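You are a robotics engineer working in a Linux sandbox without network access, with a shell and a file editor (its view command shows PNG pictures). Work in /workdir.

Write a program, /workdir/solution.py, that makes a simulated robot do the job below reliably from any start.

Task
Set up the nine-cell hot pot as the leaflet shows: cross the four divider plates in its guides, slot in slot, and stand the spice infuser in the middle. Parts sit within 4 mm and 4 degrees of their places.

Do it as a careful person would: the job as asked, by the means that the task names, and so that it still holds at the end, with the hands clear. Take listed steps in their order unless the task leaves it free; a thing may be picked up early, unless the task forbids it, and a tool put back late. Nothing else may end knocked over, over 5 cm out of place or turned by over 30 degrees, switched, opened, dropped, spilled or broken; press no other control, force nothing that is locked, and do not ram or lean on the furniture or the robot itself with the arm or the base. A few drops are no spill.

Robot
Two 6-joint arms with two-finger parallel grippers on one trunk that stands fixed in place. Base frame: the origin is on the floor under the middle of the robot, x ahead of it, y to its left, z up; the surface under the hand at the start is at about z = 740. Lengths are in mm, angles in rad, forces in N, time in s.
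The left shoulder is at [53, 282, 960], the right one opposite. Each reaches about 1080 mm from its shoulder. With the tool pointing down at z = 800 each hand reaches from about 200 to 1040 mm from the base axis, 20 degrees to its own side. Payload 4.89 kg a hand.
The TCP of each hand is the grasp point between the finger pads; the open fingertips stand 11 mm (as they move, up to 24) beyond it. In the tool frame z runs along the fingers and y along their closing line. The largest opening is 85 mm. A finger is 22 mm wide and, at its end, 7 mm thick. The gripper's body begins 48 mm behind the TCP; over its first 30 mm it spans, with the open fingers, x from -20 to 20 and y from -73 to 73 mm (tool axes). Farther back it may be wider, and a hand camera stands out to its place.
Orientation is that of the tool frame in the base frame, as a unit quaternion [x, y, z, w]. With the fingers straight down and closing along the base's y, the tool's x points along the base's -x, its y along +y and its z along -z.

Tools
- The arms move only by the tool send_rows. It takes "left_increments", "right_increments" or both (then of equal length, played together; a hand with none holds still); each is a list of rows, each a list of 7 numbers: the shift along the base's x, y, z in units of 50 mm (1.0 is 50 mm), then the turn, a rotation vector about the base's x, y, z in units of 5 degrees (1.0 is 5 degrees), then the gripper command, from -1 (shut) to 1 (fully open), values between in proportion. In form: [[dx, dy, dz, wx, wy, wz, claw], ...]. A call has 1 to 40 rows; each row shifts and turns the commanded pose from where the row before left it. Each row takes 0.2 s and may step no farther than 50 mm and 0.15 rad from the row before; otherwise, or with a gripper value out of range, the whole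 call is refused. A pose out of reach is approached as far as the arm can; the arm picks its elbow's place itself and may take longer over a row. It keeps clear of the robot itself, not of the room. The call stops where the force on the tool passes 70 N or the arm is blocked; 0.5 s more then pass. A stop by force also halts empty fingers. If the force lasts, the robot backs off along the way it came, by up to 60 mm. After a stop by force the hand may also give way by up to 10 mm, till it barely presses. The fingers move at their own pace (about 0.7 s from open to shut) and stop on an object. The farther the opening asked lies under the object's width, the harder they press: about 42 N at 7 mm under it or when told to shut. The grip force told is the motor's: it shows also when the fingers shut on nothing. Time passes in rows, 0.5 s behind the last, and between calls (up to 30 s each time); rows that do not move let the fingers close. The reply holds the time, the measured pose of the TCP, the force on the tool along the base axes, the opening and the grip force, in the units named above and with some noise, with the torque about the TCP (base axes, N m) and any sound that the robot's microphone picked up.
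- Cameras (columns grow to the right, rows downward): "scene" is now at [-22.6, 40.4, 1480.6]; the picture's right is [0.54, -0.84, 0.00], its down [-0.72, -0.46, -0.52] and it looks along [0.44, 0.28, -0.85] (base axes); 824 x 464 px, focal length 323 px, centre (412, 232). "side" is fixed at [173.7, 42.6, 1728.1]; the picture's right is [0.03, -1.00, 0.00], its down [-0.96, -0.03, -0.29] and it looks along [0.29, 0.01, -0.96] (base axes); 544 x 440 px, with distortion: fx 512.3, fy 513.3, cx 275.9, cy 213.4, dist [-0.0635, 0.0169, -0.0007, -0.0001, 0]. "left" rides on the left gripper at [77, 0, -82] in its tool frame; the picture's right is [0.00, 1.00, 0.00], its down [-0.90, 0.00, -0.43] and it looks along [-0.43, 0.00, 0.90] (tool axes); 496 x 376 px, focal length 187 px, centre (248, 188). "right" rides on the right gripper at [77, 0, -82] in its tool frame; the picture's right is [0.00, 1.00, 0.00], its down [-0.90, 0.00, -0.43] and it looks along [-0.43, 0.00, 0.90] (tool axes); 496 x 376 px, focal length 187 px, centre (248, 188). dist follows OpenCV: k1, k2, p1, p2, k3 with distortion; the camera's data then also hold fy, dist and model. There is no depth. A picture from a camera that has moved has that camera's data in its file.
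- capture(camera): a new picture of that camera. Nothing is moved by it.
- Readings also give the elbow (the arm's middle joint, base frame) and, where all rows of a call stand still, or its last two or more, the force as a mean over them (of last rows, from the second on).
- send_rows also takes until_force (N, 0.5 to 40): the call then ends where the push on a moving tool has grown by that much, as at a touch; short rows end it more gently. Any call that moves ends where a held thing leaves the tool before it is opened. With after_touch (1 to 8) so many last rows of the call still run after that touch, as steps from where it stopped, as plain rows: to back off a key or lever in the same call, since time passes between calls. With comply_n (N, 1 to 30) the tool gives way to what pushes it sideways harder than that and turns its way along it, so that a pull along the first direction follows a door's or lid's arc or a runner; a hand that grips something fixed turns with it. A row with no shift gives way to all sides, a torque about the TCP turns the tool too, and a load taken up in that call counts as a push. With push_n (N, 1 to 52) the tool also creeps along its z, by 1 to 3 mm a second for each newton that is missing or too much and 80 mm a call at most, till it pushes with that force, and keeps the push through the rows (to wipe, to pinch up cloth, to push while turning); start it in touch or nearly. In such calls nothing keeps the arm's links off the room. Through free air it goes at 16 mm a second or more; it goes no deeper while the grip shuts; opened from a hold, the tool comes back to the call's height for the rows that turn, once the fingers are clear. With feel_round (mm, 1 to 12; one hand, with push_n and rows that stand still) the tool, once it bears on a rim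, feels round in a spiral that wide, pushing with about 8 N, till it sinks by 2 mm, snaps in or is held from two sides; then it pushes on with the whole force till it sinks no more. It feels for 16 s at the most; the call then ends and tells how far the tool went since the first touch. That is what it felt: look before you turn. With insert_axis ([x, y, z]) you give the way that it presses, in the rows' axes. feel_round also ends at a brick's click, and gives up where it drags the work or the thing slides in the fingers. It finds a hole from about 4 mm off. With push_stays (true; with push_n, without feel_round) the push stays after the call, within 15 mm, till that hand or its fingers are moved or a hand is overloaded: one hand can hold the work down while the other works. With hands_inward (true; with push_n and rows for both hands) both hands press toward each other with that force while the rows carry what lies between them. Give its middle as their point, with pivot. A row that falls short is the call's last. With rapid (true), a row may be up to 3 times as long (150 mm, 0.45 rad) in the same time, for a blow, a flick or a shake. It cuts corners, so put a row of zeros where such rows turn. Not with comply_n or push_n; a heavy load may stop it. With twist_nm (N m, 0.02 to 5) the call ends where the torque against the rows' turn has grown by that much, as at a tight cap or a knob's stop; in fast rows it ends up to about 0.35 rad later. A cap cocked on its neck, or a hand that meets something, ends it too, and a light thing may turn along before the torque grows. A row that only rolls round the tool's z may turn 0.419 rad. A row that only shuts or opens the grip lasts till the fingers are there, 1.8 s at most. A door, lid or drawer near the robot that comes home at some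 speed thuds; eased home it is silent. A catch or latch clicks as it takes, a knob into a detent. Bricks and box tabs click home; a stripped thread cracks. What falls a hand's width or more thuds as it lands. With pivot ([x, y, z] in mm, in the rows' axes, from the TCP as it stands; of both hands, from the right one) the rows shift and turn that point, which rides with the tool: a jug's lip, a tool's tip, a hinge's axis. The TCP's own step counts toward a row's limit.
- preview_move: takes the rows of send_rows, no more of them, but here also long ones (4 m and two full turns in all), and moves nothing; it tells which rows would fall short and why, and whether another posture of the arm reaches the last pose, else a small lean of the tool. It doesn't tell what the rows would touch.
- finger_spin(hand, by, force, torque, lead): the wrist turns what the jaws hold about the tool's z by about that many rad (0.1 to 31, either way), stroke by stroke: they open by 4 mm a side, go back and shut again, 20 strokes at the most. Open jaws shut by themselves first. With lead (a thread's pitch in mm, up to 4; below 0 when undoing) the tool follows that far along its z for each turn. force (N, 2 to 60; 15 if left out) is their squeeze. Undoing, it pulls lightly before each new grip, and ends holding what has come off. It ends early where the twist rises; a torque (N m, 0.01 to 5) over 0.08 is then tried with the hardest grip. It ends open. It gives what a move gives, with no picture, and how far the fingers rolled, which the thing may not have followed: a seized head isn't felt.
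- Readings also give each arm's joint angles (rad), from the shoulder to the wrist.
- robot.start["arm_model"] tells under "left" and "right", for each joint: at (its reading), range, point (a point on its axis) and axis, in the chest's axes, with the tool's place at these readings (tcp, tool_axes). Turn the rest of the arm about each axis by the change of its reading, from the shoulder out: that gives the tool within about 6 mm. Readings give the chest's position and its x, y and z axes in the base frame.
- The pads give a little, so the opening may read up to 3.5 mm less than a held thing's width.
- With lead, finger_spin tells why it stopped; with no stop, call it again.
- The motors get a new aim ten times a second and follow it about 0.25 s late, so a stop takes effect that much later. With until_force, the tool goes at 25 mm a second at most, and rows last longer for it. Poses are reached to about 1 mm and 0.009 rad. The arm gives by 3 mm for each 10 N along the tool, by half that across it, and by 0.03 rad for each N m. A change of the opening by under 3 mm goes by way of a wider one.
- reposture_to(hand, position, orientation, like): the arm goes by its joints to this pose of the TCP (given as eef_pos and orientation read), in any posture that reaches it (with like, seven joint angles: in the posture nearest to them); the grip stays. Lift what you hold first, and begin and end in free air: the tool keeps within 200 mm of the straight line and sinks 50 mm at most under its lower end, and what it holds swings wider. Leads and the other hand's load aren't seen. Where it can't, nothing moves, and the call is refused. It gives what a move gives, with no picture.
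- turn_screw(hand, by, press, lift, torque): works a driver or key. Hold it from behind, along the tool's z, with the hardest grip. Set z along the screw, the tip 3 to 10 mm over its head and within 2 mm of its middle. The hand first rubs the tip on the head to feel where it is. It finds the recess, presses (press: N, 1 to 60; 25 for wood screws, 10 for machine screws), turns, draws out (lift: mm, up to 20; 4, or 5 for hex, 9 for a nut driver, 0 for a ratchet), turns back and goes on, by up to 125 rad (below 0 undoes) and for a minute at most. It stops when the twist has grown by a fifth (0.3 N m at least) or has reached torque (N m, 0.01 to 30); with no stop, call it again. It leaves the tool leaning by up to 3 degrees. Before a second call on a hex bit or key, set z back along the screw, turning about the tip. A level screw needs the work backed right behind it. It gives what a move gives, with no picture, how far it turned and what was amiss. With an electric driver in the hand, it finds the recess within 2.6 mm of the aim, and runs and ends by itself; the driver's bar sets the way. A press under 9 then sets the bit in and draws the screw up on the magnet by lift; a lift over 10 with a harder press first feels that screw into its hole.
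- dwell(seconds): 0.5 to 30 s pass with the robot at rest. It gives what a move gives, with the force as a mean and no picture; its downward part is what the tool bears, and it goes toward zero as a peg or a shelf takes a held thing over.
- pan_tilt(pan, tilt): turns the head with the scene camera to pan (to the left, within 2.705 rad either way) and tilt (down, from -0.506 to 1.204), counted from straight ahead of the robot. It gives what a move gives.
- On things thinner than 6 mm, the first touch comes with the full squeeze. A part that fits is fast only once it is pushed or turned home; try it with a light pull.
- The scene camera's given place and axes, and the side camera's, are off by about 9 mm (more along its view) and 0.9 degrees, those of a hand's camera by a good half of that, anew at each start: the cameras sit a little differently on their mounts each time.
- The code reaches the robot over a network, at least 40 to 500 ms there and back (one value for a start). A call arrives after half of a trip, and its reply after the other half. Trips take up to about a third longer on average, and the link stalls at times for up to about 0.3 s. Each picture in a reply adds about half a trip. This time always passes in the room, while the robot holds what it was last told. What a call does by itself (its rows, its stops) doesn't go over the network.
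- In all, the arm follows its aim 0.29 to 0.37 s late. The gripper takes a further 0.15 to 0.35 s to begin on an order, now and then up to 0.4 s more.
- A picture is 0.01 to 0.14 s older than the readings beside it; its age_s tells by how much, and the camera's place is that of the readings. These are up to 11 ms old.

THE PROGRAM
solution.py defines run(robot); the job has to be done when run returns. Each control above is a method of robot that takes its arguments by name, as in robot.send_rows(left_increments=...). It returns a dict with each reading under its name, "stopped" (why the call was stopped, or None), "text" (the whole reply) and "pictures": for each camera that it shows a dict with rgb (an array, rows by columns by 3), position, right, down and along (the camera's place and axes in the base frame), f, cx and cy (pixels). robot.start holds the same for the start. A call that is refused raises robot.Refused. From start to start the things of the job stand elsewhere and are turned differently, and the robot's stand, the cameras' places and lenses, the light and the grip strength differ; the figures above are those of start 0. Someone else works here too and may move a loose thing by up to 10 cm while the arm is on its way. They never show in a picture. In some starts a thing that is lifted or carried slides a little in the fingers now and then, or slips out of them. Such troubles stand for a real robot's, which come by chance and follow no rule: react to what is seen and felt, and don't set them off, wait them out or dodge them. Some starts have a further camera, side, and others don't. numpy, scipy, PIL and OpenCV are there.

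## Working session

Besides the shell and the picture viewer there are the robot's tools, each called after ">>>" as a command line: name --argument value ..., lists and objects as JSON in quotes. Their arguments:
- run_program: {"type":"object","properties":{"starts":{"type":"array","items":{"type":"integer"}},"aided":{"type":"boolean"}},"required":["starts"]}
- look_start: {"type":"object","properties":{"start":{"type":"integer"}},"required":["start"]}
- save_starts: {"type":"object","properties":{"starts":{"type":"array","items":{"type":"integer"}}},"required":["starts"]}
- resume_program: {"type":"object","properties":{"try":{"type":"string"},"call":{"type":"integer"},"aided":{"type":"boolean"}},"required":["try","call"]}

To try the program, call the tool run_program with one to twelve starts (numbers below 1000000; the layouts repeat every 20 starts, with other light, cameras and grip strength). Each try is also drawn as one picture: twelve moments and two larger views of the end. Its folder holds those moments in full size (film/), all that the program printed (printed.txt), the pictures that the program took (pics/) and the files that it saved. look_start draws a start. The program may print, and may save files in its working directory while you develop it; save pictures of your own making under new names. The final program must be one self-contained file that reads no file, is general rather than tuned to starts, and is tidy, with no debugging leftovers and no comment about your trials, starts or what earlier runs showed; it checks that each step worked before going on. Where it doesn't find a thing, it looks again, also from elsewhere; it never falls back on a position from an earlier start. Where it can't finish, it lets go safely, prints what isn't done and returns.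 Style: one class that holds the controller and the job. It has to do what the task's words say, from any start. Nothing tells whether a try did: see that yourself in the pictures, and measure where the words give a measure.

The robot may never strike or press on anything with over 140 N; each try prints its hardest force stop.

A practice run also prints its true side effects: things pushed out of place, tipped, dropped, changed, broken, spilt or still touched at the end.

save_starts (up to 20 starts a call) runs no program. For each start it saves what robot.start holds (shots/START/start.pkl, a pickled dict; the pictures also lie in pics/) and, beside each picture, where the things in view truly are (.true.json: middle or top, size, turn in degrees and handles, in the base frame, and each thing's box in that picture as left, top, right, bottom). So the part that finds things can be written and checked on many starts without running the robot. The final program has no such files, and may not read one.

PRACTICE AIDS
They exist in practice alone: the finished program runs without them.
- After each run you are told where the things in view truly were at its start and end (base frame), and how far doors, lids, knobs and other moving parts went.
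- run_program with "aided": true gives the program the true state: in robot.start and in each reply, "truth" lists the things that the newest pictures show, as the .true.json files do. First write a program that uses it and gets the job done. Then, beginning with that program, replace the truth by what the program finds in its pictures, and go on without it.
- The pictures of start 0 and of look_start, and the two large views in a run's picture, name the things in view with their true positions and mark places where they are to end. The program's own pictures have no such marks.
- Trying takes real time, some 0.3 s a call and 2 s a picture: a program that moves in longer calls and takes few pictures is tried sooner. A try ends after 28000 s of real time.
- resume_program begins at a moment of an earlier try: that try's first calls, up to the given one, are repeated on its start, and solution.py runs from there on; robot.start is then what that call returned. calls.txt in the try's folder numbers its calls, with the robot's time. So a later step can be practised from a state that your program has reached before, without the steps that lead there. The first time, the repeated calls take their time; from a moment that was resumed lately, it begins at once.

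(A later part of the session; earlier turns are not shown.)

>>> run_program --starts '[1,2,3,4,5,6,7,8,9,10,11,12]' --aided true

```text
start 1: the program ran to its end; ended at 139 s after 78 calls; force stops 0; side effects: none; picture: runs/007_start1/film.png
truly, at the start (base frame, mm): square pot middle [454.0, 155.0, 785.0], turned -89.0 degrees; divider plate middle [510.0, -70.0, 792.0], turned -13.0 degrees; divider plate middle [502.0, -105.0, 792.0], turned -13.0 degrees; divider plate middle [494.0, -141.0, 792.0], turned -13.0 degrees; divider plate middle [486.0, -176.0, 792.0], turned -13.0 degrees; spice infuser middle [445.0, 362.0, 792.0], turned 139.0 degrees; plate holder middle [498.0, -122.0, 758.0], turned -103.0 degrees; test key middle [492.0, -490.0, 811.0], slid to -0.0 (shut 0.0, open 3.0); leaflet middle [780.0, 196.0, 873.0], turned -87.0 degrees; leaflet middle [835.0, -520.0, 873.0], turned -90.0 degrees
truly, at the end (base frame, mm): square pot middle [454.0, 155.0, 785.0], turned -89.0 degrees; divider plate middle [453.0, 195.0, 784.0], turned 1.0 degrees; divider plate middle [455.0, 115.0, 784.0], turned 1.0 degrees; divider plate middle [493.0, -142.0, 792.0], turned -13.0 degrees; divider plate middle [486.0, -175.0, 792.0], turned -13.0 degrees; spice infuser middle [445.0, 362.0, 792.0], turned 139.0 degrees; leaflet middle [780.0, 196.0, 873.0], turned -87.0 degrees; plate holder middle [498.0, -123.0, 758.0], turned -103.0 degrees
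truly, parts that move: test key slides from 0 (shut) to 3 (open) mm: -0 at the start, -0 to -0 on the way, -0 at the end
, 785.0], -89.0, 0), ('plate', [498.0, -122.0, 758.0], -103.0, 0), ('spice', [445.0, 362.0, 792.0], 139.0, 0), ('divid', [453.0, 195.0, 784.0], 1.0, 0), ('divid', [455.0, 115.0, 784.0], 1.0, 0), ('divid', [494.0, -141.0, 792.0], -13.0, 178), ('divid', [486.0, -176.0, 792.0], -13.0, 178)]
119.7 r above [ 494. -141.  942.] err [-0.2  1.3 -0.6] [ 0.3 -0.   0.1] False [0.2, -0.2, 0.6] [0.01, 0.02, -0.02] 25.7 0.1 []
   TRUTH above [('squar', [454.0, 155.0, 785.0], -89.0, 0), ('plate', [498.0, -122.0, 758.0], -103.0, 0), ('spice', [445.0, 362.0, 792.0], 139.0, 0), ('divid', [453.0, 195.0, 784.0], 1.0, 0), ('divid', [455.0, 115.0, 784.0], 1.0, 0), ('divid', [494.0, -141.0, 792.0], -13.0, 178), ('divid', [486.0, -176.0, 792.0], -13.0, 178)]
122.0 r near [ 494. -141.  872.] err [ 0.2  0.5 -0.3] [ 0.1 -0.   0.1] False [-0.5, 0.3, -0.6] [0.01, -0.01, -0.01] 25.7 0.0 []
125.7 r down [ 494. -141.  826.] err [-0.6  1.4 -0.5] [ 0.1 -0.   0.1] False [0.1, -0.2, 0.4] [-0.02, 0.01, -0.01] 25.7 0.1 []
127.0 r settle [ 494. -141.  826.] err [ 0.  -0.5 -0.4] [ 0.1 -0.1  0.1] False [0.7, -0.3, 0.6] [0.03, 0.0, 0.0] 25.7 0.1 []
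   HELD divider plate [ 0.1  0.5 33.7] -13.0 180
128.9 r grip [ 495. -142.  826.] err [-0.7  1.1 -0.8] [-0.3 -0.2  0.3] False [-1.0, 0.0, 1.1] [0.04, 0.05, 0.06] 1.9 14.9 []
130.8 r lift [ 494. -141.  866.] err [-0.3  0.7  0.1] [-0.4 -0.2  0.1] False [-0.5, -0.3, 0.9] [-0.01, -0.01, 0.05] 0.2 16.3 []
131.9 r lift [ 494. -141.  925.] err [ -0.2   0.5 -59.4] [ 0.1 -0.1  0.1] True [0.5, -0.7, 0.3] [-0.01, 0.01, -0.02] 0.2 16.2 ['stopped in row 1 (right hand): the held thing left the tool; the commanded pose is now the measured one']
gap small
137.0 r carry [414. 154. 925.] err [-0.2  0.1 -0.1] [-0.2 -0.   0.1] False [-0.4, -0.2, -0.3] [0.0, 0.0, -0.01] 0.2 15.8 []
   TRUTH hover [('squar', [454.0, 155.0, 785.0], -89.0, 0), ('plate', [498.0, -123.0, 758.0], -103.0, 0), ('spice', [445.0, 362.0, 792.0], 139.0, 0), ('divid', [453.0, 195.0, 784.0], 1.0, 0), ('divid', [455.0, 115.0, 784.0], 1.0, 0), ('divid', [493.0, -142.0, 792.0], -13.0, 177), ('divid', [486.0, -175.0, 792.0], -13.0, 180)]
   OFF [ 0.1  0.5 33.7] [-40.2 -40.  140.8] 0
LOST
   TRUTH lost [('squar', [454.0, 155.0, 785.0], -89.0, 0), ('plate', [498.0, -123.0, 758.0], -103.0, 0), ('spice', [445.0, 362.0, 792.0], 139.0, 0), ('divid', [453.0, 195.0, 784.0], 1.0, 0), ('divid', [455.0, 115.0, 784.0], 1.0, 0), ('divid', [493.0, -142.0, 792.0], -13.0, 177), ('divid', [486.0, -175.0, 792.0], -13.0, 180)]

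start 2: the program ran to its end; ended at 176 s after 132 calls; force stops 0; side effects: none; picture: runs/007_start2/film.png
truly, at the start (base frame, mm): square pot middle [381.0, 155.0, 785.0], turned -92.0 degrees; divider plate middle [327.0, -43.0, 792.0], turned 7.0 degrees; divider plate middle [331.0, -78.0, 792.0], turned 7.0 degrees; divider plate middle [336.0, -114.0, 792.0], turned 7.0 degrees; divider plate middle [340.0, -150.0, 792.0], turned 7.0 degrees; spice infuser middle [437.0, 361.0, 792.0], turned -154.0 degrees; leaflet middle [724.0, 147.0, 873.0], turned -99.0 degrees; test key middle [442.0, -490.0, 811.0], slid to -0.0 (shut 0.0, open 3.0); plate holder middle [333.0, -95.0, 758.0], turned -83.0 degrees
truly, at the end (base frame, mm): square pot middle [381.0, 155.0, 785.0], turned -92.0 degrees; divider plate middle [382.0, 195.0, 784.0], turned -2.0 degrees; divider plate middle [380.0, 115.0, 784.0], turned -2.0 degrees; divider plate middle [341.0, 157.0, 784.0], turned 88.0 degrees; divider plate middle [421.0, 155.0, 784.0], turned 88.0 degrees; spice infuser middle [381.0, 154.0, 796.0], turned -153.0 degrees; plate holder middle [333.0, -97.0, 758.0], turned -83.0 degrees; test key middle [442.0, -490.0, 811.0], slid to -0.0 (shut 0.0, open 3.0); leaflet middle [724.0, 147.0, 873.0], turned -99.0 degrees
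truly, parts that move: test key slides from 0 (shut) to 3 (open) mm: -0 at the start, -0 to -0 on the way, -0 at the end
4 0.0 []
157.6 l settle [437. 361. 844.] err [-0.6  0.5 -0.2] [-0.1  0.1  0. ] False [-1.0, -0.1, -0.4] [-0.01, 0.0, 0.03] 50.4 0.1 []
   HELD spice infuser [-0.7 -0.3 51.9] -154.0 0
159.0 l grip [438. 365. 844.] err [-1.2 -3.4 -0.4] [-0.2  0.2  0. ] False [0.5, -0.7, 0.5] [0.0, 0.04, 0.02] 21.4 35.9 []
160.9 l  [437. 361. 959.] err [-0.6 -2.7 -1.2] [-0.1  0.1  0. ] False [-0.2, -0.5, -1.1] [-0.01, -0.04, 0.02] 21.4 35.3 []
   TRUTH lifted [('squar', [381.0, 155.0, 785.0], -92.0, 0), ('plate', [333.0, -97.0, 758.0], -83.0, 0), ('spice', [437.0, 358.0, 906.0], -154.0, 0), ('divid', [382.0, 195.0, 784.0], -2.0, 0), ('divid', [380.0, 115.0, 784.0], -2.0, 0), ('divid', [341.0, 157.0, 784.0], 88.0, 180), ('divid', [421.0, 155.0, 784.0], 88.0, 180)]
   HELD spice infuser [-0.7  0.  55.7] -154.0 0
163.5 l  [381. 155. 959.] err [-1.6 -1.9 -0.3] [-0.1  0.1  0. ] False [0.3, -0.1, -0.9] [0.0, 0.0, -0.04] 21.4 36.2 []
   TRUTH hover [('squar', [381.0, 155.0, 785.0], -92.0, 0), ('plate', [333.0, -97.0, 758.0], -83.0, 0), ('spice', [380.0, 153.0, 903.0], -154.0, 0), ('divid', [382.0, 195.0, 784.0], -2.0, 0), ('divid', [380.0, 115.0, 784.0], -2.0, 0), ('divid', [341.0, 157.0, 784.0], 88.0, 180), ('divid', [421.0, 155.0, 784.0], 88.0, 180)]
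164.4 l  [381. 155. 939.] err [-1.2 -2.7  0. ] [-0.1  0.   0. ] False [0.5, -0.3, -1.7] [0.02, 0.04, 0.02] 21.4 35.7 []
165.3 l settle [381. 155. 939.] err [ 0.3 -0.5 -0.2] [-0.1  0.1  0. ] False [-1.1, -0.1, -1.8] [-0.02, 0.01, -0.01] 21.4 36.0 []
169.4 l  [381. 155. 859.] err [-1.2 -2.9 -0.4] [-0.1  0.   0. ] False [0.6, 0.1, -1.7] [0.02, -0.03, 0.0] 21.4 35.6 []
170.2 l settle [381. 155. 859.] err [-0.7  0.4  0.3] [-0.1  0.   0. ] False [0.6, 0.9, -1.5] [0.0, 0.01, -0.02] 21.4 36.1 []
172.0 l  [381. 155. 835.] err [-0.3 -0.8 16.9] [-0.1  0.   0. ] True [0.0, -1.1, 0.0] [-0.01, -0.04, 0.04] 21.4 35.6 []
   MOVED spice infuser [437.0, 361.0, 792.0] -154.0 [381.0, 154.0, 796.0] -153.0 0
173.4 l grip [381. 154. 852.] err [0. 0. 0.] [0. 0. 0.] False [-0.4, -1.0, -0.7] [-0.01, -0.03, 0.01] 50.1 0.0 []
175.5 l  [381. 155. 980.] err [-1.9 -0.5 -0.5] [-0.1  0.   0. ] False [-0.2, -0.4, -0.2] [-0.03, -0.03, 0.0] 50.1 0.1 []
   TRUTH end [('squar', [381.0, 155.0, 785.0], -92.0, 0), ('plate', [333.0, -97.0, 758.0], -83.0, 0), ('spice', [381.0, 154.0, 796.0], -153.0, 0), ('divid', [382.0, 195.0, 784.0], -2.0, 0), ('divid', [380.0, 115.0, 784.0], -2.0, 0), ('divid', [341.0, 157.0, 784.0], 88.0, 180), ('divid', [421.0, 155.0, 784.0], 88.0, 180)]

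start 3: the program crashed; ended at 164 s after 122 calls; force stops 0; side effects: none; picture: runs/007_start3/film.png
truly, at the start (base frame, mm): square pot middle [377.0, 257.0, 785.0], turned -92.0 degrees; divider plate middle [348.0, 46.0, 792.0], turned 4.0 degrees; divider plate middle [350.0, 10.0, 792.0], turned 4.0 degrees; divider plate middle [353.0, -26.0, 792.0], turned 4.0 degrees; divider plate middle [355.0, -62.0, 792.0], turned 4.0 degrees; spice infuser middle [468.0, 483.0, 792.0], turned 155.0 degrees; leaflet middle [678.0, 192.0, 873.0], turned -76.0 degrees; plate holder middle [351.0, -7.0, 758.0], turned -86.0 degrees; test key middle [442.0, -390.0, 811.0], slid to -0.0 (shut 0.0, open 3.0)
truly, at the end (base frame, mm): 
truly, parts that move: test key slides from 0 (shut) to 3 (open) mm: -0 at the start, -0 to -0 on the way, -0 at the end
.01, 0.03] 25.9 0.1 []
   HELD divider plate [-0.7 -0.6 34.4] 6.0 180
140.9 r grip [354. -62. 825.] err [ 1.4 -3.3  1.7] [-0.5  0.1  0.5] False [0.2, -1.8, 0.2] [-0.08, 0.0, 0.03] 2.1 30.6 []
142.6 r lift [356. -66. 866.] err [ 0.  -1.7  0.3] [-0.5  0.2  0.8] False [-0.2, 0.0, -3.6] [0.0, 0.01, -0.01] 2.1 29.8 []
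143.9 r lift [356. -66. 925.] err [-0.4 -1.8 -0.4] [-0.5  0.2  0.8] False [0.2, -0.3, -2.5] [-0.05, -0.02, -0.02] 2.1 30.0 []
   HELD divider plate [-0.5  0.3 40.6] 90.0 179
147.6 r carry [414. 253. 925.] err [1.1 1.4 2.6] [-0.3 -0.3  0.7] False [-0.5, 0.9, -3.9] [0.01, -0.04, 0.0] 2.1 30.5 []
   TRUTH hover [('squar', [374.0, 254.0, 785.0], -91.0, 0), ('plate', [350.0, -13.0, 758.0], -84.0, 0), ('spice', [468.0, 483.0, 792.0], 155.0, 0), ('divid', [375.0, 294.0, 784.0], -1.0, 0), ('divid', [373.0, 214.0, 784.0], -1.0, 0), ('divid', [334.0, 253.0, 784.0], 89.0, 180), ('divid', [415.0, 254.0, 886.0], 90.0, 179)]
   OFF [-0.7 -0.6 34.4] [ 0.5  0.3 41.6] 179
148.7 r rim [414. 254. 916.] err [0.3 1.  1.1] [-0.4 -0.2  0.7] False [-0.6, -0.5, -2.6] [0.02, 0.0, 0.02] 2.1 30.0 []
149.6 r settle [414. 254. 916.] err [ 0.7  0.  -0.4] [-0.  -0.2 -0.1] False [-1.4, 0.3, -3.4] [0.0, 0.0, 0.0] 2.1 30.3 []
150.7 r in [414. 254. 908.] err [0.7 0.  0.5] [-0.1 -0.2  0.4] False [0.6, -0.8, -2.0] [0.01, 0.01, 0.04] 2.1 30.3 []
153.2 r push 790 [414. 254. 872.] err [-0.1 -1.7  1.2] [-0.1 -0.2  0.4] False [0.6, 0.0, -3.2] [-0.01, 0.02, 0.02] 2.1 30.9 []
156.9 r push 735 [414. 254. 817.] err [ 0.8 -0.9  8. ] [ 0.1 -0.2  0.3] True [-1.0, -0.5, -2.0] [0.09, 0.02, -0.08] 2.1 30.4 []
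158.4 r grip [415. 253. 825.] err [0.  0.1 0.2] [-0.5  0.   0.1] False [-0.1, 0.8, 0.2] [0.0, 0.01, 0.0] 26.1 0.1 []
160.5 r up [414. 253. 960.] err [ 0.8  0.6 -1.6] [-0.4 -0.2  0.4] False [-0.3, 1.0, 0.1] [0.0, 0.02, -0.04] 26.1 0.1 []
   TRUTH after []
164.0 r  [ 450 -200 1000] err [-0.2 -0.1 -2.8] [0.1 0.5 0.1] False [-0.6, -0.7, 0.3] [-0.01, -0.01, 0.0] 26.1 0.0 []
   TRUTH find []
Traceback (most recent call last):
  File "solution.py", line 62, in run
    try: job(robot,x)
         ~~~^^^^^^^^^
  File "solution.py", line 126, in job
    p=np.array(x.things('spice infuser')[0]['centre']); R=ori(0)
               ~~~~~~~~~~~~~~~~~~~~~~~~~^^^
IndexError: list index out of range

start 4: the program crashed; ended at 193 s after 110 calls; force stops 0; side effects: none; picture: runs/007_start4/film.png
truly, at the start (base frame, mm): square pot middle [440.0, 122.0, 785.0], turned -89.0 degrees; divider plate middle [464.0, -110.0, 792.0], turned -19.0 degrees; divider plate middle [452.0, -144.0, 792.0], turned -19.0 degrees; divider plate middle [441.0, -178.0, 792.0], turned -19.0 degrees; divider plate middle [429.0, -212.0, 792.0], turned -19.0 degrees; spice infuser middle [473.0, 321.0, 792.0], turned 145.0 degrees; leaflet middle [788.0, 94.0, 873.0], turned -81.0 degrees; test key middle [492.0, -540.0, 811.0], slid to -0.0 (shut 0.0, open 3.0); leaflet middle [835.0, -570.0, 873.0], turned -90.0 degrees; plate holder middle [447.0, -160.0, 758.0], turned -109.0 degrees
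truly, at the end (base frame, mm): 
truly, parts that move: test key slides from 0 (shut) to 3 (open) mm: -0 at the start, -0 to -0 on the way, -0 at the end
1] 26.0 0.0 []
   HELD divider plate [ 0.2  0.6 33.5] -19.0 179
162.9 r grip [ 429. -213.  826.] err [-0.1  0.3 -0.5] [ 0.1 -0.1 -0. ] False [-1.7, 0.1, 0.4] [0.04, 0.06, 0.07] 1.9 15.1 []
164.7 r lift [ 429. -213.  866.] err [-1.   0.2 -1.6] [ 0.1 -0.1 -0.2] False [0.0, 0.8, -2.3] [0.02, 0.04, 0.03] 1.9 16.3 []
166.3 r lift [ 429. -213.  925.] err [-0.2  1.4 -2. ] [ 0.1 -0.1 -0.2] False [-0.6, 0.1, -2.5] [0.04, 0.0, 0.01] 1.9 15.0 []
   HELD divider plate [ 0.3 -0.7 37.6] 91.0 180
171.2 r carry [480. 123. 925.] err [-0.7  1.5 -2.4] [ 0.2  0.  -0.2] False [1.0, 0.7, -3.7] [-0.02, -0.02, 0.04] 1.9 15.9 []
   TRUTH hover [('squar', [440.0, 122.0, 785.0], -89.0, 0), ('plate', [447.0, -161.0, 758.0], -109.0, 0), ('spice', [473.0, 321.0, 792.0], 145.0, 0), ('divid', [439.0, 162.0, 784.0], 1.0, 0), ('divid', [441.0, 82.0, 784.0], 1.0, 0), ('divid', [400.0, 122.0, 784.0], 91.0, 180), ('divid', [479.0, 124.0, 885.0], 91.0, 180)]
   OFF [-0.1 -0.3 33.5] [ 0.3  0.3 37.6] 180
173.6 r rim [480. 123. 912.] err [-0.4  1.4 -1.3] [ 0.1 -0.1 -0.4] False [-0.2, -0.3, -3.6] [0.02, 0.01, -0.02] 1.9 15.5 []
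175.1 r settle [480. 123. 912.] err [-0.4 -0.7 -0.2] [0.1 0.1 0.1] False [0.6, 0.2, -3.1] [0.04, 0.02, 0.01] 1.9 15.7 []
176.7 r in [480. 123. 904.] err [-0.6  0.3 -1.3] [0.1 0.1 0.1] False [-0.5, 0.6, -1.9] [-0.01, 0.02, 0.02] 1.9 15.8 []
179.6 r push 790 [480. 123. 868.] err [-0.9 -0.6 -0.3] [0.1 0.1 0.1] False [0.2, -0.4, -2.7] [-0.01, -0.01, -0.03] 1.9 15.6 []
183.4 r push 735 [480. 123. 813.] err [0.2 0.5 8.8] [ 0.1 -0.2  0.1] True [0.8, -0.3, -0.9] [0.0, 0.07, 0.0] 1.9 15.8 []
185.3 r grip [480. 124. 821.] err [-1.2  0.   0.1] [0. 0. 0.] False [-0.1, 0.8, 0.1] [0.01, 0.01, -0.01] 25.7 0.1 []
187.7 r up [480. 123. 960.] err [-0.8 -0.5  0.3] [ 0.1  0.2 -0.4] False [0.3, 0.8, -0.2] [0.0, 0.02, -0.01] 25.7 0.1 []
   TRUTH after []
192.2 r  [ 450 -200 1000] err [ 0.3  1.7 -0.1] [ 0.  -0.3 -0.3] False [-0.4, -0.1, 0.5] [0.0, 0.0, -0.02] 25.7 0.1 []
   TRUTH find []
Traceback (most recent call last):
  File "solution.py", line 62, in run
    try: job(robot,x)
         ~~~^^^^^^^^^
  File "solution.py", line 126, in job
    p=np.array(x.things('spice infuser')[0]['centre']); R=ori(0)
               ~~~~~~~~~~~~~~~~~~~~~~~~~^^^
IndexError: list index out of range

start 5: the program ran to its end; ended at 186 s after 121 calls; force stops 0; side effects: none; picture: runs/007_start5/film.png
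truly, at the start (base frame, mm): square pot middle [419.0, 59.0, 785.0], turned -87.0 degrees; divider plate middle [484.0, -149.0, 792.0], turned 12.0 degrees; divider plate middle [491.0, -185.0, 792.0], turned 12.0 degrees; divider plate middle [499.0, -220.0, 792.0], turned 12.0 degrees; divider plate middle [506.0, -255.0, 792.0], turned 12.0 degrees; spice infuser middle [346.0, 297.0, 792.0], turned 72.0 degrees; leaflet middle [796.0, 55.0, 873.0], turned -97.0 degrees; test key middle [492.0, -590.0, 811.0], slid to -0.0 (shut 0.0, open 3.0); leaflet middle [835.0, -620.0, 873.0], turned -90.0 degrees; plate holder middle [495.0, -201.0, 758.0], turned -78.0 degrees; blue lane button middle [521.0, -744.0, 764.0], turned -90.0 degrees
truly, at the end (base frame, mm): square pot middle [415.0, 86.0, 785.0], turned -82.0 degrees; divider plate middle [409.0, 126.0, 784.0], turned 8.0 degrees; divider plate middle [416.0, 87.0, 766.0], turned 8.0 degrees; divider plate middle [376.0, 80.0, 807.0], turned 98.0 degrees; divider plate middle [455.0, 92.0, 807.0], turned 98.0 degrees; spice infuser middle [418.0, 330.0, 773.0], turned 114.0 degrees; plate holder middle [495.0, -204.0, 758.0], turned -78.0 degrees; leaflet middle [796.0, 55.0, 873.0], turned -97.0 degrees; test key middle [492.0, -590.0, 811.0], slid to -0.0 (shut 0.0, open 3.0)
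truly, parts that move: test key slides from 0 (shut) to 3 (open) mm: -0 at the start, -0 to -0 on the way, -0 at the end
.0, 177)]
162.8 l  [346. 297. 892.] err [-1.   0.7  0.8] [0.  0.1 0.2] False [-0.2, -0.5, 0.2] [-0.02, 0.02, -0.04] 50.6 0.0 []
165.9 l  [346. 297. 844.] err [-1.2  0.  -0.7] [0.  0.1 0.2] False [-0.7, -0.7, 0.2] [0.0, 0.01, 0.01] 50.6 0.0 []
   HELD spice infuser [-1.3  0.1 51.4] 72.0 0
167.6 l grip [346. 297. 844.] err [-1.2 -0.1 -0.6] [0.  0.1 0.2] False [0.4, 0.3, 0.7] [0.0, -0.04, -0.03] 22.3 30.8 []
   MOVED spice infuser [346.0, 297.0, 792.0] 72.0 [435.0, 338.0, 782.0] 129.0 106
169.6 l  [346. 297. 959.] err [-0.9  0.4  0.8] [0.  0.  0.2] False [0.5, 0.2, 0.2] [-0.02, 0.03, -0.01] 0.2 9.3 ['heard: thud']
   TRUTH lifted [('squar', [415.0, 86.0, 785.0], -82.0, 0), ('plate', [495.0, -204.0, 758.0], -78.0, 0), ('spice', [418.0, 330.0, 773.0], 115.0, 90), ('divid', [409.0, 125.0, 784.0], 8.0, 0), ('divid', [416.0, 79.0, 784.0], -2.0, 7), ('divid', [376.0, 81.0, 823.0], 98.0, 178), ('divid', [454.0, 93.0, 823.0], 98.0, 177)]
   MOVED spice infuser [435.0, 338.0, 782.0] 129.0 [418.0, 330.0, 773.0] 114.0 89
171.0 l  [415.  86. 959.] err [-69.8 211.4   0.6] [0.  0.  0.2] True [0.0, 0.2, 0.1] [0.02, 0.02, 0.03] 0.2 22.0 ['stopped in row 1 (left hand): the held thing left the tool; the commanded pose is now the measured one']
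   TRUTH hover [('squar', [415.0, 86.0, 785.0], -82.0, 0), ('plate', [495.0, -204.0, 758.0], -78.0, 0), ('spice', [418.0, 330.0, 773.0], 114.0, 89), ('divid', [409.0, 125.0, 784.0], 8.0, 0), ('divid', [416.0, 79.0, 784.0], -2.0, 7), ('divid', [376.0, 81.0, 823.0], 98.0, 178), ('divid', [454.0, 93.0, 823.0], 98.0, 177)]
173.6 l  [415.  86. 939.] err [-0.5 -0.5  0. ] [0.1 0.1 0.2] False [-0.3, 0.1, 0.2] [0.02, 0.0, -0.01] 0.2 22.0 []
177.6 l  [415.  86. 859.] err [0.7 0.5 0.4] [0.  0.1 0.2] False [0.2, 0.2, 0.1] [0.0, 0.0, 0.03] 0.2 22.3 []
   HELD divider plate [-1.7 -8.5 51.4] -2.0 8
180.8 l  [415.  86. 835.] err [-0.6  0.4  0.4] [0.1 0.1 0.2] False [0.3, 1.4, 0.0] [0.02, 0.0, 0.01] 0.2 22.1 []
182.7 l grip [415.  86. 835.] err [-0.6 -0.4  0.4] [0.1 0.1 0.2] False [-0.1, -1.1, -0.8] [-0.01, 0.02, 0.0] 50.4 0.0 []
185.1 l  [415.  86. 980.] err [-1.  -0.3 -0.6] [0.1 0.  0.2] False [0.2, 0.1, 0.2] [0.0, 0.02, 0.01] 50.4 0.0 []
   TRUTH end [('squar', [415.0, 86.0, 785.0], -82.0, 0), ('plate', [495.0, -204.0, 758.0], -78.0, 0), ('spice', [418.0, 330.0, 773.0], 114.0, 89), ('divid', [409.0, 126.0, 784.0], 8.0, 1), ('divid', [416.0, 87.0, 766.0], 8.0, 58), ('divid', [376.0, 80.0, 807.0], 98.0, 178), ('divid', [455.0, 92.0, 807.0], 98.0, 178)]

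start 6: the program ran to its end; ended at 208 s after 143 calls; force stops 0; side effects: none; picture: runs/007_start6/film.png
truly, at the start (base frame, mm): square pot middle [495.0, 179.0, 785.0], turned -86.0 degrees; divider plate middle [544.0, -57.0, 792.0], turned -30.0 degrees; divider plate middle [526.0, -88.0, 792.0], turned -30.0 degrees; divider plate middle [508.0, -119.0, 792.0], turned -30.0 degrees; divider plate middle [489.0, -150.0, 792.0], turned -30.0 degrees; spice infuser middle [494.0, 382.0, 792.0], turned 160.0 degrees; plate holder middle [517.0, -102.0, 758.0], turned -120.0 degrees; leaflet middle [781.0, 114.0, 873.0], turned -88.0 degrees; test key middle [492.0, -490.0, 811.0], slid to -0.0 (shut 0.0, open 3.0)
truly, at the end (base frame, mm): 
truly, parts that move: test key slides from 0 (shut) to 3 (open) mm: -0 at the start, -0 to -0 on the way, -0 at the end
0.0, -0.02, -0.01] 85.2 0.0 []
   TRUTH inf [('squar', [495.0, 176.0, 785.0], -85.0, 0), ('plate', [513.0, -107.0, 758.0], -119.0, 0), ('spice', [494.0, 382.0, 792.0], 160.0, 0), ('divid', [491.0, 216.0, 784.0], 5.0, 0), ('divid', [498.0, 137.0, 784.0], 5.0, 0), ('divid', [455.0, 172.0, 784.0], 95.0, 180), ('divid', [535.0, 181.0, 784.0], 95.0, 180)]
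185.3 l  [494. 382. 892.] err [0.4 0.2 0.8] [ 0.2 -0.1 -0.2] False [0.3, -0.3, -0.9] [0.03, 0.0, 0.0] 50.5 0.0 []
188.2 l  [494. 382. 844.] err [-1.   0.1  0.4] [ 0.2 -0.1 -0.2] False [0.6, 0.3, 0.3] [0.0, 0.0, 0.02] 50.5 0.1 []
   HELD spice infuser [-1.1 -0.2 52.7] 160.0 0
189.9 l grip [494. 382. 844.] err [-1.2  0.   0.7] [ 0.2 -0.1 -0.2] False [-0.5, -0.5, 0.3] [-0.02, 0.02, 0.0] 22.0 40.6 []
191.8 l  [494. 382. 959.] err [-1.5 -0.9 -1.2] [ 0.1 -0.1 -0.2] False [-0.2, 0.4, -1.5] [-0.04, 0.01, 0.0] 22.0 40.8 []
   TRUTH lifted [('squar', [495.0, 176.0, 785.0], -85.0, 0), ('plate', [513.0, -107.0, 758.0], -119.0, 0), ('spice', [494.0, 381.0, 905.0], 160.0, 0), ('divid', [491.0, 216.0, 784.0], 5.0, 0), ('divid', [498.0, 137.0, 784.0], 5.0, 0), ('divid', [455.0, 172.0, 784.0], 95.0, 180), ('divid', [535.0, 181.0, 784.0], 95.0, 180)]
194.7 l  [495. 176. 959.] err [-1.3 -2.2 -1.9] [ 0.1 -0.1 -0.2] False [-0.4, -0.1, -1.6] [0.0, 0.01, -0.01] 22.0 40.8 []
   TRUTH hover [('squar', [495.0, 176.0, 785.0], -85.0, 0), ('plate', [513.0, -107.0, 758.0], -119.0, 0), ('spice', [495.0, 174.0, 904.0], 160.0, 0), ('divid', [491.0, 216.0, 784.0], 5.0, 0), ('divid', [498.0, 137.0, 784.0], 5.0, 0), ('divid', [455.0, 172.0, 784.0], 95.0, 180), ('divid', [535.0, 181.0, 784.0], 95.0, 180)]
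195.8 l  [495. 176. 939.] err [-1.3 -1.9 -1.9] [ 0.1 -0.1 -0.2] False [0.3, -0.7, -1.2] [0.01, 0.0, -0.01] 22.0 40.6 []
196.8 l settle [495. 176. 939.] err [ 0.  -0.1  1. ] [ 0.1 -0.1  0.3] False [-0.6, 0.1, -2.4] [-0.03, 0.03, 0.0] 22.0 41.1 []
200.9 l  [495. 176. 859.] err [-1.8 -1.   0.6] [ 0.1 -0.1  0.3] False [0.3, -0.5, -2.1] [0.0, -0.01, -0.03] 22.0 41.0 []
201.8 l settle [495. 176. 859.] err [ 0.1  0.1 -0.1] [ 0.1 -0.1 -0.2] False [-0.1, -0.4, -0.8] [0.02, 0.01, -0.03] 22.0 40.4 []
203.8 l  [495. 176. 835.] err [-2.1  0.3 14. ] [ 0.2 -0.1 -0.2] True [0.2, -0.8, 0.3] [0.02, -0.04, 0.02] 22.0 40.7 []
205.4 l grip [493. 176. 849.] err [0. 0. 0.] [0. 0. 0.] False [-0.2, -0.6, -0.3] [0.01, -0.02, -0.02] 50.5 0.1 []
207.5 l  [495. 176. 980.] err [ 0.5 -1.6 -0.1] [0.  0.1 0.3] False [-1.1, 0.5, 0.9] [0.03, 0.0, 0.0] 50.5 0.0 []
   TRUTH end []

start 7: the program crashed; ended at 205 s after 119 calls; force stops 0; side effects: none; picture: runs/007_start7/film.png
truly, at the start (base frame, mm): square pot middle [417.0, 111.0, 785.0], turned -87.0 degrees; divider plate middle [418.0, -113.0, 792.0], turned -13.0 degrees; divider plate middle [410.0, -149.0, 792.0], turned -13.0 degrees; divider plate middle [403.0, -184.0, 792.0], turned -13.0 degrees; divider plate middle [395.0, -219.0, 792.0], turned -13.0 degrees; spice infuser middle [324.0, 312.0, 792.0], turned 109.0 degrees; leaflet middle [714.0, 51.0, 873.0], turned -83.0 degrees; plate holder middle [407.0, -165.0, 758.0], turned -103.0 degrees; test key middle [442.0, -540.0, 811.0], slid to -0.0 (shut 0.0, open 3.0)
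truly, at the end (base frame, mm): 
truly, parts that move: test key slides from 0 (shut) to 3 (open) mm: -0 at the start, -0 to -0 on the way, -0 at the end
se [-0.2, -0.8, 0.7] [0.0, 0.02, 0.0] 25.9 0.0 []
   HELD divider plate [ 0.3  0.3 33.8] -13.0 180
174.7 r grip [ 396. -218.  826.] err [-0.6 -0.3  0.3] [0.  0.1 0.3] False [0.0, 0.1, 0.1] [0.01, 0.0, 0.08] 1.8 15.9 []
176.7 r lift [ 395. -218.  866.] err [-1.2  0.3 -0.4] [0.4 0.1 0. ] False [-0.4, 1.2, -2.4] [0.0, -0.03, -0.04] 1.8 15.6 []
178.3 r lift [ 395. -218.  925.] err [-0.4 -1.8  0.7] [0.4 0.1 0. ] False [-0.2, 0.1, -2.9] [-0.03, -0.01, -0.02] 1.8 15.2 []
183.2 r carry [457. 113. 925.] err [-2.2 -0.9  2.3] [-0.6  0.4  0.1] False [0.7, -0.1, -1.9] [0.01, 0.0, -0.04] 1.8 15.8 []
   TRUTH hover [('squar', [417.0, 111.0, 785.0], -87.0, 0), ('plate', [407.0, -166.0, 758.0], -103.0, 0), ('spice', [324.0, 312.0, 792.0], 109.0, 0), ('divid', [416.0, 151.0, 784.0], 3.0, 0), ('divid', [419.0, 72.0, 784.0], 3.0, 0), ('divid', [378.0, 109.0, 784.0], 93.0, 180), ('divid', [455.0, 111.0, 894.0], 93.0, 180)]
   OFF [ 0.3  0.3 33.8] [ 0.9 -0.5 33.3] 180
185.7 r rim [457. 114. 907.] err [-0.4 -0.5  0.9] [-0.6  0.4 -0. ] False [-0.6, -0.3, -2.0] [0.01, -0.01, -0.02] 1.8 15.9 []
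186.9 r settle [457. 114. 907.] err [ 0.5  0.5 -0. ] [ 0.2  0.  -0. ] False [-0.4, -0.2, -3.4] [0.01, 0.01, 0.02] 1.8 15.7 []
188.3 r in [457. 114. 899.] err [-0.8  0.4  0.5] [-0.3  0.3 -0. ] False [0.4, -0.3, -2.7] [-0.03, 0.01, -0.01] 1.8 15.6 []
191.1 r push 790 [457. 114. 863.] err [-0.4  1.5  0.4] [-0.3  0.2 -0. ] False [0.0, -0.1, -3.4] [0.03, 0.02, -0.02] 1.8 15.4 []
195.1 r push 735 [457. 114. 808.] err [0.7 0.3 9.4] [-0.2  0.3 -0. ] True [-0.7, 0.5, -2.8] [-0.02, 0.0, 0.0] 1.8 15.1 []
197.0 r grip [458. 114. 818.] err [-0.1 -0.1  0.1] [-0.2 -0.   0. ] False [0.0, 0.5, -1.1] [0.01, 0.02, 0.02] 26.1 0.0 []
199.7 r up [457. 113. 960.] err [-2.   0.7  0.1] [-0.1  0.1 -0. ] False [-0.7, -0.3, 0.3] [-0.02, -0.03, 0.02] 26.1 0.0 []
   TRUTH after []
204.3 r  [ 450 -200 1000] err [-0.4 -1.2  0.7] [-0.1  0.1  0.1] False [0.1, 0.9, -0.3] [-0.03, 0.0, 0.0] 26.1 0.1 []
   TRUTH find []
Traceback (most recent call last):
  File "solution.py", line 62, in run
    try: job(robot,x)
         ~~~^^^^^^^^^
  File "solution.py", line 126, in job
    p=np.array(x.things('spice infuser')[0]['centre']); R=ori(0)
               ~~~~~~~~~~~~~~~~~~~~~~~~~^^^
IndexError: list index out of range

start 8: the program ran to its end; ended at 186 s after 125 calls; force stops 0; side effects: none; picture: runs/007_start8/film.png
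truly, at the start (base frame, mm): square pot middle [436.0, 158.0, 785.0], turned -89.0 degrees; divider plate middle [345.0, -50.0, 792.0], turned -6.0 degrees; divider plate middle [341.0, -86.0, 792.0], turned -6.0 degrees; divider plate middle [337.0, -122.0, 792.0], turned -6.0 degrees; divider plate middle [333.0, -158.0, 792.0], turned -6.0 degrees; spice infuser middle [480.0, 364.0, 792.0], turned -65.0 degrees; leaflet middle [773.0, 63.0, 873.0], turned -91.0 degrees; test key middle [442.0, -490.0, 811.0], slid to -0.0 (shut 0.0, open 3.0); leaflet middle [785.0, -520.0, 873.0], turned -90.0 degrees; plate holder middle [339.0, -103.0, 758.0], turned -96.0 degrees
truly, at the end (base frame, mm): square pot middle [436.0, 158.0, 785.0], turned -89.0 degrees; divider plate middle [437.0, 236.0, 818.0], turned 30.0 degrees; divider plate middle [438.0, 119.0, 784.0], turned 1.0 degrees; divider plate middle [394.0, 160.0, 845.0], turned 93.0 degrees; divider plate middle [482.0, 161.0, 843.0], turned 86.0 degrees; spice infuser middle [433.0, 160.0, 796.0], turned -65.0 degrees; plate holder middle [339.0, -104.0, 758.0], turned -96.0 degrees; test key middle [442.0, -490.0, 811.0], slid to -0.0 (shut 0.0, open 3.0); leaflet middle [773.0, 63.0, 873.0], turned -91.0 degrees
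truly, parts that move: test key slides from 0 (shut) to 3 (open) mm: -0 at the start, -0 to -0 on the way, -0 at the end
0.02, 0.05, 0.02] 50.5 0.0 []
165.8 l settle [480. 364. 844.] err [0.3 0.4 0.1] [-0.2 -0.3 -0.1] False [0.2, -0.2, -0.6] [-0.01, -0.01, -0.02] 50.5 0.0 []
   HELD spice infuser [ 0.5 -0.2 52.3] -65.0 0
168.3 l grip [483. 365. 846.] err [-2.5 -1.1 -1.5] [ 0.1 -0.  -0.2] False [-0.9, 1.0, -0.1] [0.01, 0.02, 0.01] 21.5 23.1 []
170.4 l  [480. 364. 959.] err [-1.  -1.2 -1.3] [ 0.2  0.1 -0.1] False [0.7, -0.4, -0.9] [-0.02, 0.01, -0.03] 21.5 23.0 []
   TRUTH lifted [('squar', [436.0, 158.0, 785.0], -89.0, 0), ('plate', [339.0, -104.0, 758.0], -96.0, 0), ('spice', [479.0, 363.0, 906.0], -65.0, 0), ('divid', [439.0, 220.0, 825.0], 22.0, 71), ('divid', [437.0, 118.0, 784.0], 1.0, 1), ('divid', [393.0, 159.0, 843.0], 93.0, 158), ('divid', [476.0, 161.0, 846.0], 91.0, 156)]
   HELD spice infuser [ 2.1  1.4 53. ] -64.0 4
173.3 l  [436. 158. 959.] err [-1.9 -1.4 -2. ] [0. 0. 0.] False [-0.2, 0.0, -1.6] [-0.01, 0.02, 0.0] 21.5 23.2 []
   TRUTH hover [('squar', [436.0, 158.0, 785.0], -89.0, 0), ('plate', [339.0, -104.0, 758.0], -96.0, 0), ('spice', [432.0, 158.0, 904.0], -64.0, 4), ('divid', [439.0, 220.0, 825.0], 22.0, 71), ('divid', [438.0, 118.0, 784.0], 1.0, 0), ('divid', [394.0, 160.0, 843.0], 93.0, 158), ('divid', [483.0, 161.0, 846.0], 86.0, 156)]
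174.7 l  [436. 158. 939.] err [-1.2  0.1 -1.1] [0. 0. 0.] False [0.2, -0.7, -2.0] [-0.01, 0.0, -0.02] 21.5 23.3 []
176.8 l  [436. 158. 859.] err [-1.  -1.  56.6] [-0.1  0.   0. ] True [0.0, 1.0, 0.0] [0.01, 0.06, 0.04] 21.5 22.7 []
178.1 l settle [436. 158. 859.] err [-0.4 -1.5 -0.2] [0.6 0.1 0. ] False [0.1, 0.0, -0.8] [0.0, -0.02, -0.03] 21.5 23.2 []
179.1 l settle [436. 158. 859.] err [ 0.3  1.3 -0.9] [-0.3 -0.1 -0.1] False [-1.3, -1.1, -1.8] [-0.04, -0.02, 0.02] 21.5 23.6 []
181.2 l  [436. 158. 835.] err [ 0.3  0.9 15.7] [-0.3 -0.1 -0.1] True [0.0, 0.4, 0.2] [-0.03, 0.01, 0.01] 21.5 22.6 []
   MOVED spice infuser [480.0, 364.0, 792.0] -65.0 [433.0, 160.0, 796.0] -65.0 0
182.9 l grip [436. 159. 851.] err [ 0.  -0.1  0. ] [0.5 0.1 0. ] False [-0.2, -0.4, 0.5] [0.0, 0.01, -0.01] 50.0 0.0 []
185.1 l  [436. 158. 980.] err [1.3 0.4 0.8] [ 0.1  0.  -0.1] False [0.9, 0.3, -0.3] [0.0, 0.01, 0.03] 50.0 0.1 []
   TRUTH end [('squar', [436.0, 158.0, 785.0], -89.0, 0), ('plate', [339.0, -104.0, 758.0], -96.0, 0), ('spice', [433.0, 160.0, 796.0], -65.0, 0), ('divid', [437.0, 236.0, 818.0], 30.0, 52), ('divid', [438.0, 119.0, 784.0], 1.0, 0), ('divid', [394.0, 160.0, 845.0], 93.0, 157), ('divid', [482.0, 161.0, 843.0], 86.0, 159)]

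start 9: the program ran to its end; ended at 128 s after 79 calls; force stops 0; side effects: none; picture: runs/007_start9/film.png
truly, at the start (base frame, mm): square pot middle [416.0, 170.0, 785.0], turned -90.0 degrees; divider plate middle [391.0, -69.0, 792.0], turned 3.0 degrees; divider plate middle [393.0, -105.0, 792.0], turned 3.0 degrees; divider plate middle [395.0, -141.0, 792.0], turned 3.0 degrees; divider plate middle [397.0, -177.0, 792.0], turned 3.0 degrees; spice infuser middle [517.0, 367.0, 792.0], turned 126.0 degrees; leaflet middle [733.0, 199.0, 873.0], turned -82.0 degrees; test key middle [442.0, -490.0, 811.0], slid to -0.0 (shut 0.0, open 3.0); leaflet middle [785.0, -520.0, 873.0], turned -90.0 degrees; plate holder middle [394.0, -121.0, 758.0], turned -87.0 degrees
truly, at the end (base frame, mm): square pot middle [416.0, 170.0, 785.0], turned -90.0 degrees; divider plate middle [417.0, 210.0, 784.0], turned 0.0 degrees; divider plate middle [417.0, 130.0, 784.0], turned 0.0 degrees; divider plate middle [394.0, -142.0, 792.0], turned 3.0 degrees; divider plate middle [397.0, -179.0, 792.0], turned 3.0 degrees; spice infuser middle [517.0, 367.0, 792.0], turned 126.0 degrees; leaflet middle [733.0, 199.0, 873.0], turned -82.0 degrees; plate holder middle [394.0, -124.0, 758.0], turned -87.0 degrees
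truly, parts that move: test key slides from 0 (shut) to 3 (open) mm: -0 at the start, -0 to -0 on the way, -0 at the end
]
   TRUTH find [('squar', [416.0, 170.0, 785.0], -90.0, 0), ('plate', [394.0, -123.0, 758.0], -87.0, 0), ('spice', [517.0, 367.0, 792.0], 126.0, 0), ('divid', [417.0, 210.0, 784.0], 0.0, 0), ('divid', [417.0, 130.0, 784.0], 0.0, 0), ('divid', [395.0, -143.0, 792.0], 3.0, 178), ('divid', [397.0, -179.0, 792.0], 3.0, 178)]
110.5 r above [ 395. -143.  942.] err [-1.9 -2.5 -0.3] [ 0.1  0.  -0.5] False [-1.1, -0.2, 0.1] [0.0, -0.03, -0.01] 26.0 0.1 []
   TRUTH above [('squar', [416.0, 170.0, 785.0], -90.0, 0), ('plate', [394.0, -123.0, 758.0], -87.0, 0), ('spice', [517.0, 367.0, 792.0], 126.0, 0), ('divid', [417.0, 210.0, 784.0], 0.0, 0), ('divid', [417.0, 130.0, 784.0], 0.0, 0), ('divid', [395.0, -143.0, 792.0], 3.0, 178), ('divid', [397.0, -179.0, 792.0], 3.0, 178)]
112.4 r near [ 395. -143.  872.] err [-2.1 -0.2 -0.5] [-0.1  0.1 -0. ] False [0.1, -0.4, 0.0] [0.02, -0.02, -0.01] 26.0 0.0 []
113.5 r settle [ 395. -143.  872.] err [-0.1  0.3 -0.7] [ 0.  0. -0.] False [0.2, 0.2, 0.4] [0.0, 0.0, 0.02] 26.0 0.0 []
117.0 r down [ 395. -143.  826.] err [-1.1  0.1 -1.4] [ 0.  0. -0.] False [0.0, -0.8, 0.5] [0.05, 0.04, 0.02] 26.0 0.0 []
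   HELD divider plate [-1.1  0.6 32.7] 3.0 180
118.9 r grip [ 395. -143.  826.] err [-1.1  0.3 -1.3] [0.1 0.  0.1] False [0.0, 0.3, -0.2] [0.02, 0.09, 0.02] 2.1 33.9 []
120.7 r lift [ 395. -143.  866.] err [-1.5  0.9 -0.1] [ 0.  0. -0.] False [-0.6, -0.4, -0.3] [0.03, -0.02, -0.02] 0.2 31.6 []
121.7 r lift [ 395. -143.  925.] err [ -1.7   0.8 -59.4] [ 0.  0. -0.] True [-0.8, 0.5, -0.6] [-0.01, 0.0, 0.0] 0.2 32.6 ['stopped in row 1 (right hand): the held thing left the tool; the commanded pose is now the measured one']
gap small
125.7 r carry [376. 170. 925.] err [ 0.3 -1.1  0.5] [-0.1  0.1 -0.1] False [-1.0, 0.5, -0.9] [-0.01, 0.0, -0.01] 0.2 31.6 []
   TRUTH hover [('squar', [416.0, 170.0, 785.0], -90.0, 0), ('plate', [394.0, -124.0, 758.0], -87.0, 0), ('spice', [517.0, 367.0, 792.0], 126.0, 0), ('divid', [417.0, 210.0, 784.0], 0.0, 0), ('divid', [417.0, 130.0, 784.0], 0.0, 0), ('divid', [394.0, -142.0, 792.0], 3.0, 180), ('divid', [397.0, -179.0, 792.0], 3.0, 178)]
   OFF [-1.1 -0.4 32.7] [ 38.6 -41.  141.5] 0
LOST
   TRUTH lost [('squar', [416.0, 170.0, 785.0], -90.0, 0), ('plate', [394.0, -124.0, 758.0], -87.0, 0), ('spice', [517.0, 367.0, 792.0], 126.0, 0), ('divid', [417.0, 210.0, 784.0], 0.0, 0), ('divid', [417.0, 130.0, 784.0], 0.0, 0), ('divid', [394.0, -142.0, 792.0], 3.0, 180), ('divid', [397.0, -179.0, 792.0], 3.0, 178)]

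start 10: the program ran to its end; ended at 181 s after 136 calls; force stops 0; side effects: none; picture: runs/007_start10/film.png
truly, at the start (base frame, mm): square pot middle [402.0, 160.0, 785.0], turned -86.0 degrees; divider plate middle [391.0, -45.0, 792.0], turned -9.0 degrees; divider plate middle [386.0, -80.0, 792.0], turned -9.0 degrees; divider plate middle [380.0, -116.0, 792.0], turned -9.0 degrees; divider plate middle [375.0, -151.0, 792.0], turned -9.0 degrees; spice infuser middle [346.0, 383.0, 792.0], turned -77.0 degrees; leaflet middle [744.0, 192.0, 873.0], turned -94.0 degrees; plate holder middle [383.0, -97.0, 758.0], turned -99.0 degrees; test key middle [442.0, -490.0, 811.0], slid to -0.0 (shut 0.0, open 3.0); leaflet middle [785.0, -520.0, 873.0], turned -90.0 degrees
truly, at the end (base frame, mm): square pot middle [402.0, 160.0, 785.0], turned -86.0 degrees; divider plate middle [394.0, 235.0, 782.0], turned -12.0 degrees; divider plate middle [404.0, 120.0, 784.0], turned 4.0 degrees; divider plate middle [363.0, 157.0, 832.0], turned 93.0 degrees; divider plate middle [442.0, 161.0, 836.0], turned 94.0 degrees; spice infuser middle [326.0, 329.0, 792.0], turned -74.0 degrees; plate holder middle [383.0, -98.0, 758.0], turned -99.0 degrees; test key middle [442.0, -490.0, 811.0], slid to -0.0 (shut 0.0, open 3.0); leaflet middle [744.0, 192.0, 873.0], turned -94.0 degrees
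truly, parts that move: test key slides from 0 (shut) to 3 (open) mm: -0 at the start, -0 to -0 on the way, -0 at the end
 50.1 0.1 []
   MOVED spice infuser [328.0, 335.0, 792.0] -76.0 [326.0, 329.0, 792.0] -74.0 0
158.8 l  [346. 383. 844.] err [-4.  -1.1 -2.4] [-0.3  0.   0. ] False [0.0, -1.0, 0.0] [0.0, 0.0, 0.01] 50.1 0.1 []
159.7 l settle [346. 383. 844.] err [1.  0.9 1. ] [0.1 0.1 0. ] False [-0.3, 0.4, 0.3] [-0.03, 0.0, -0.02] 50.1 0.1 []
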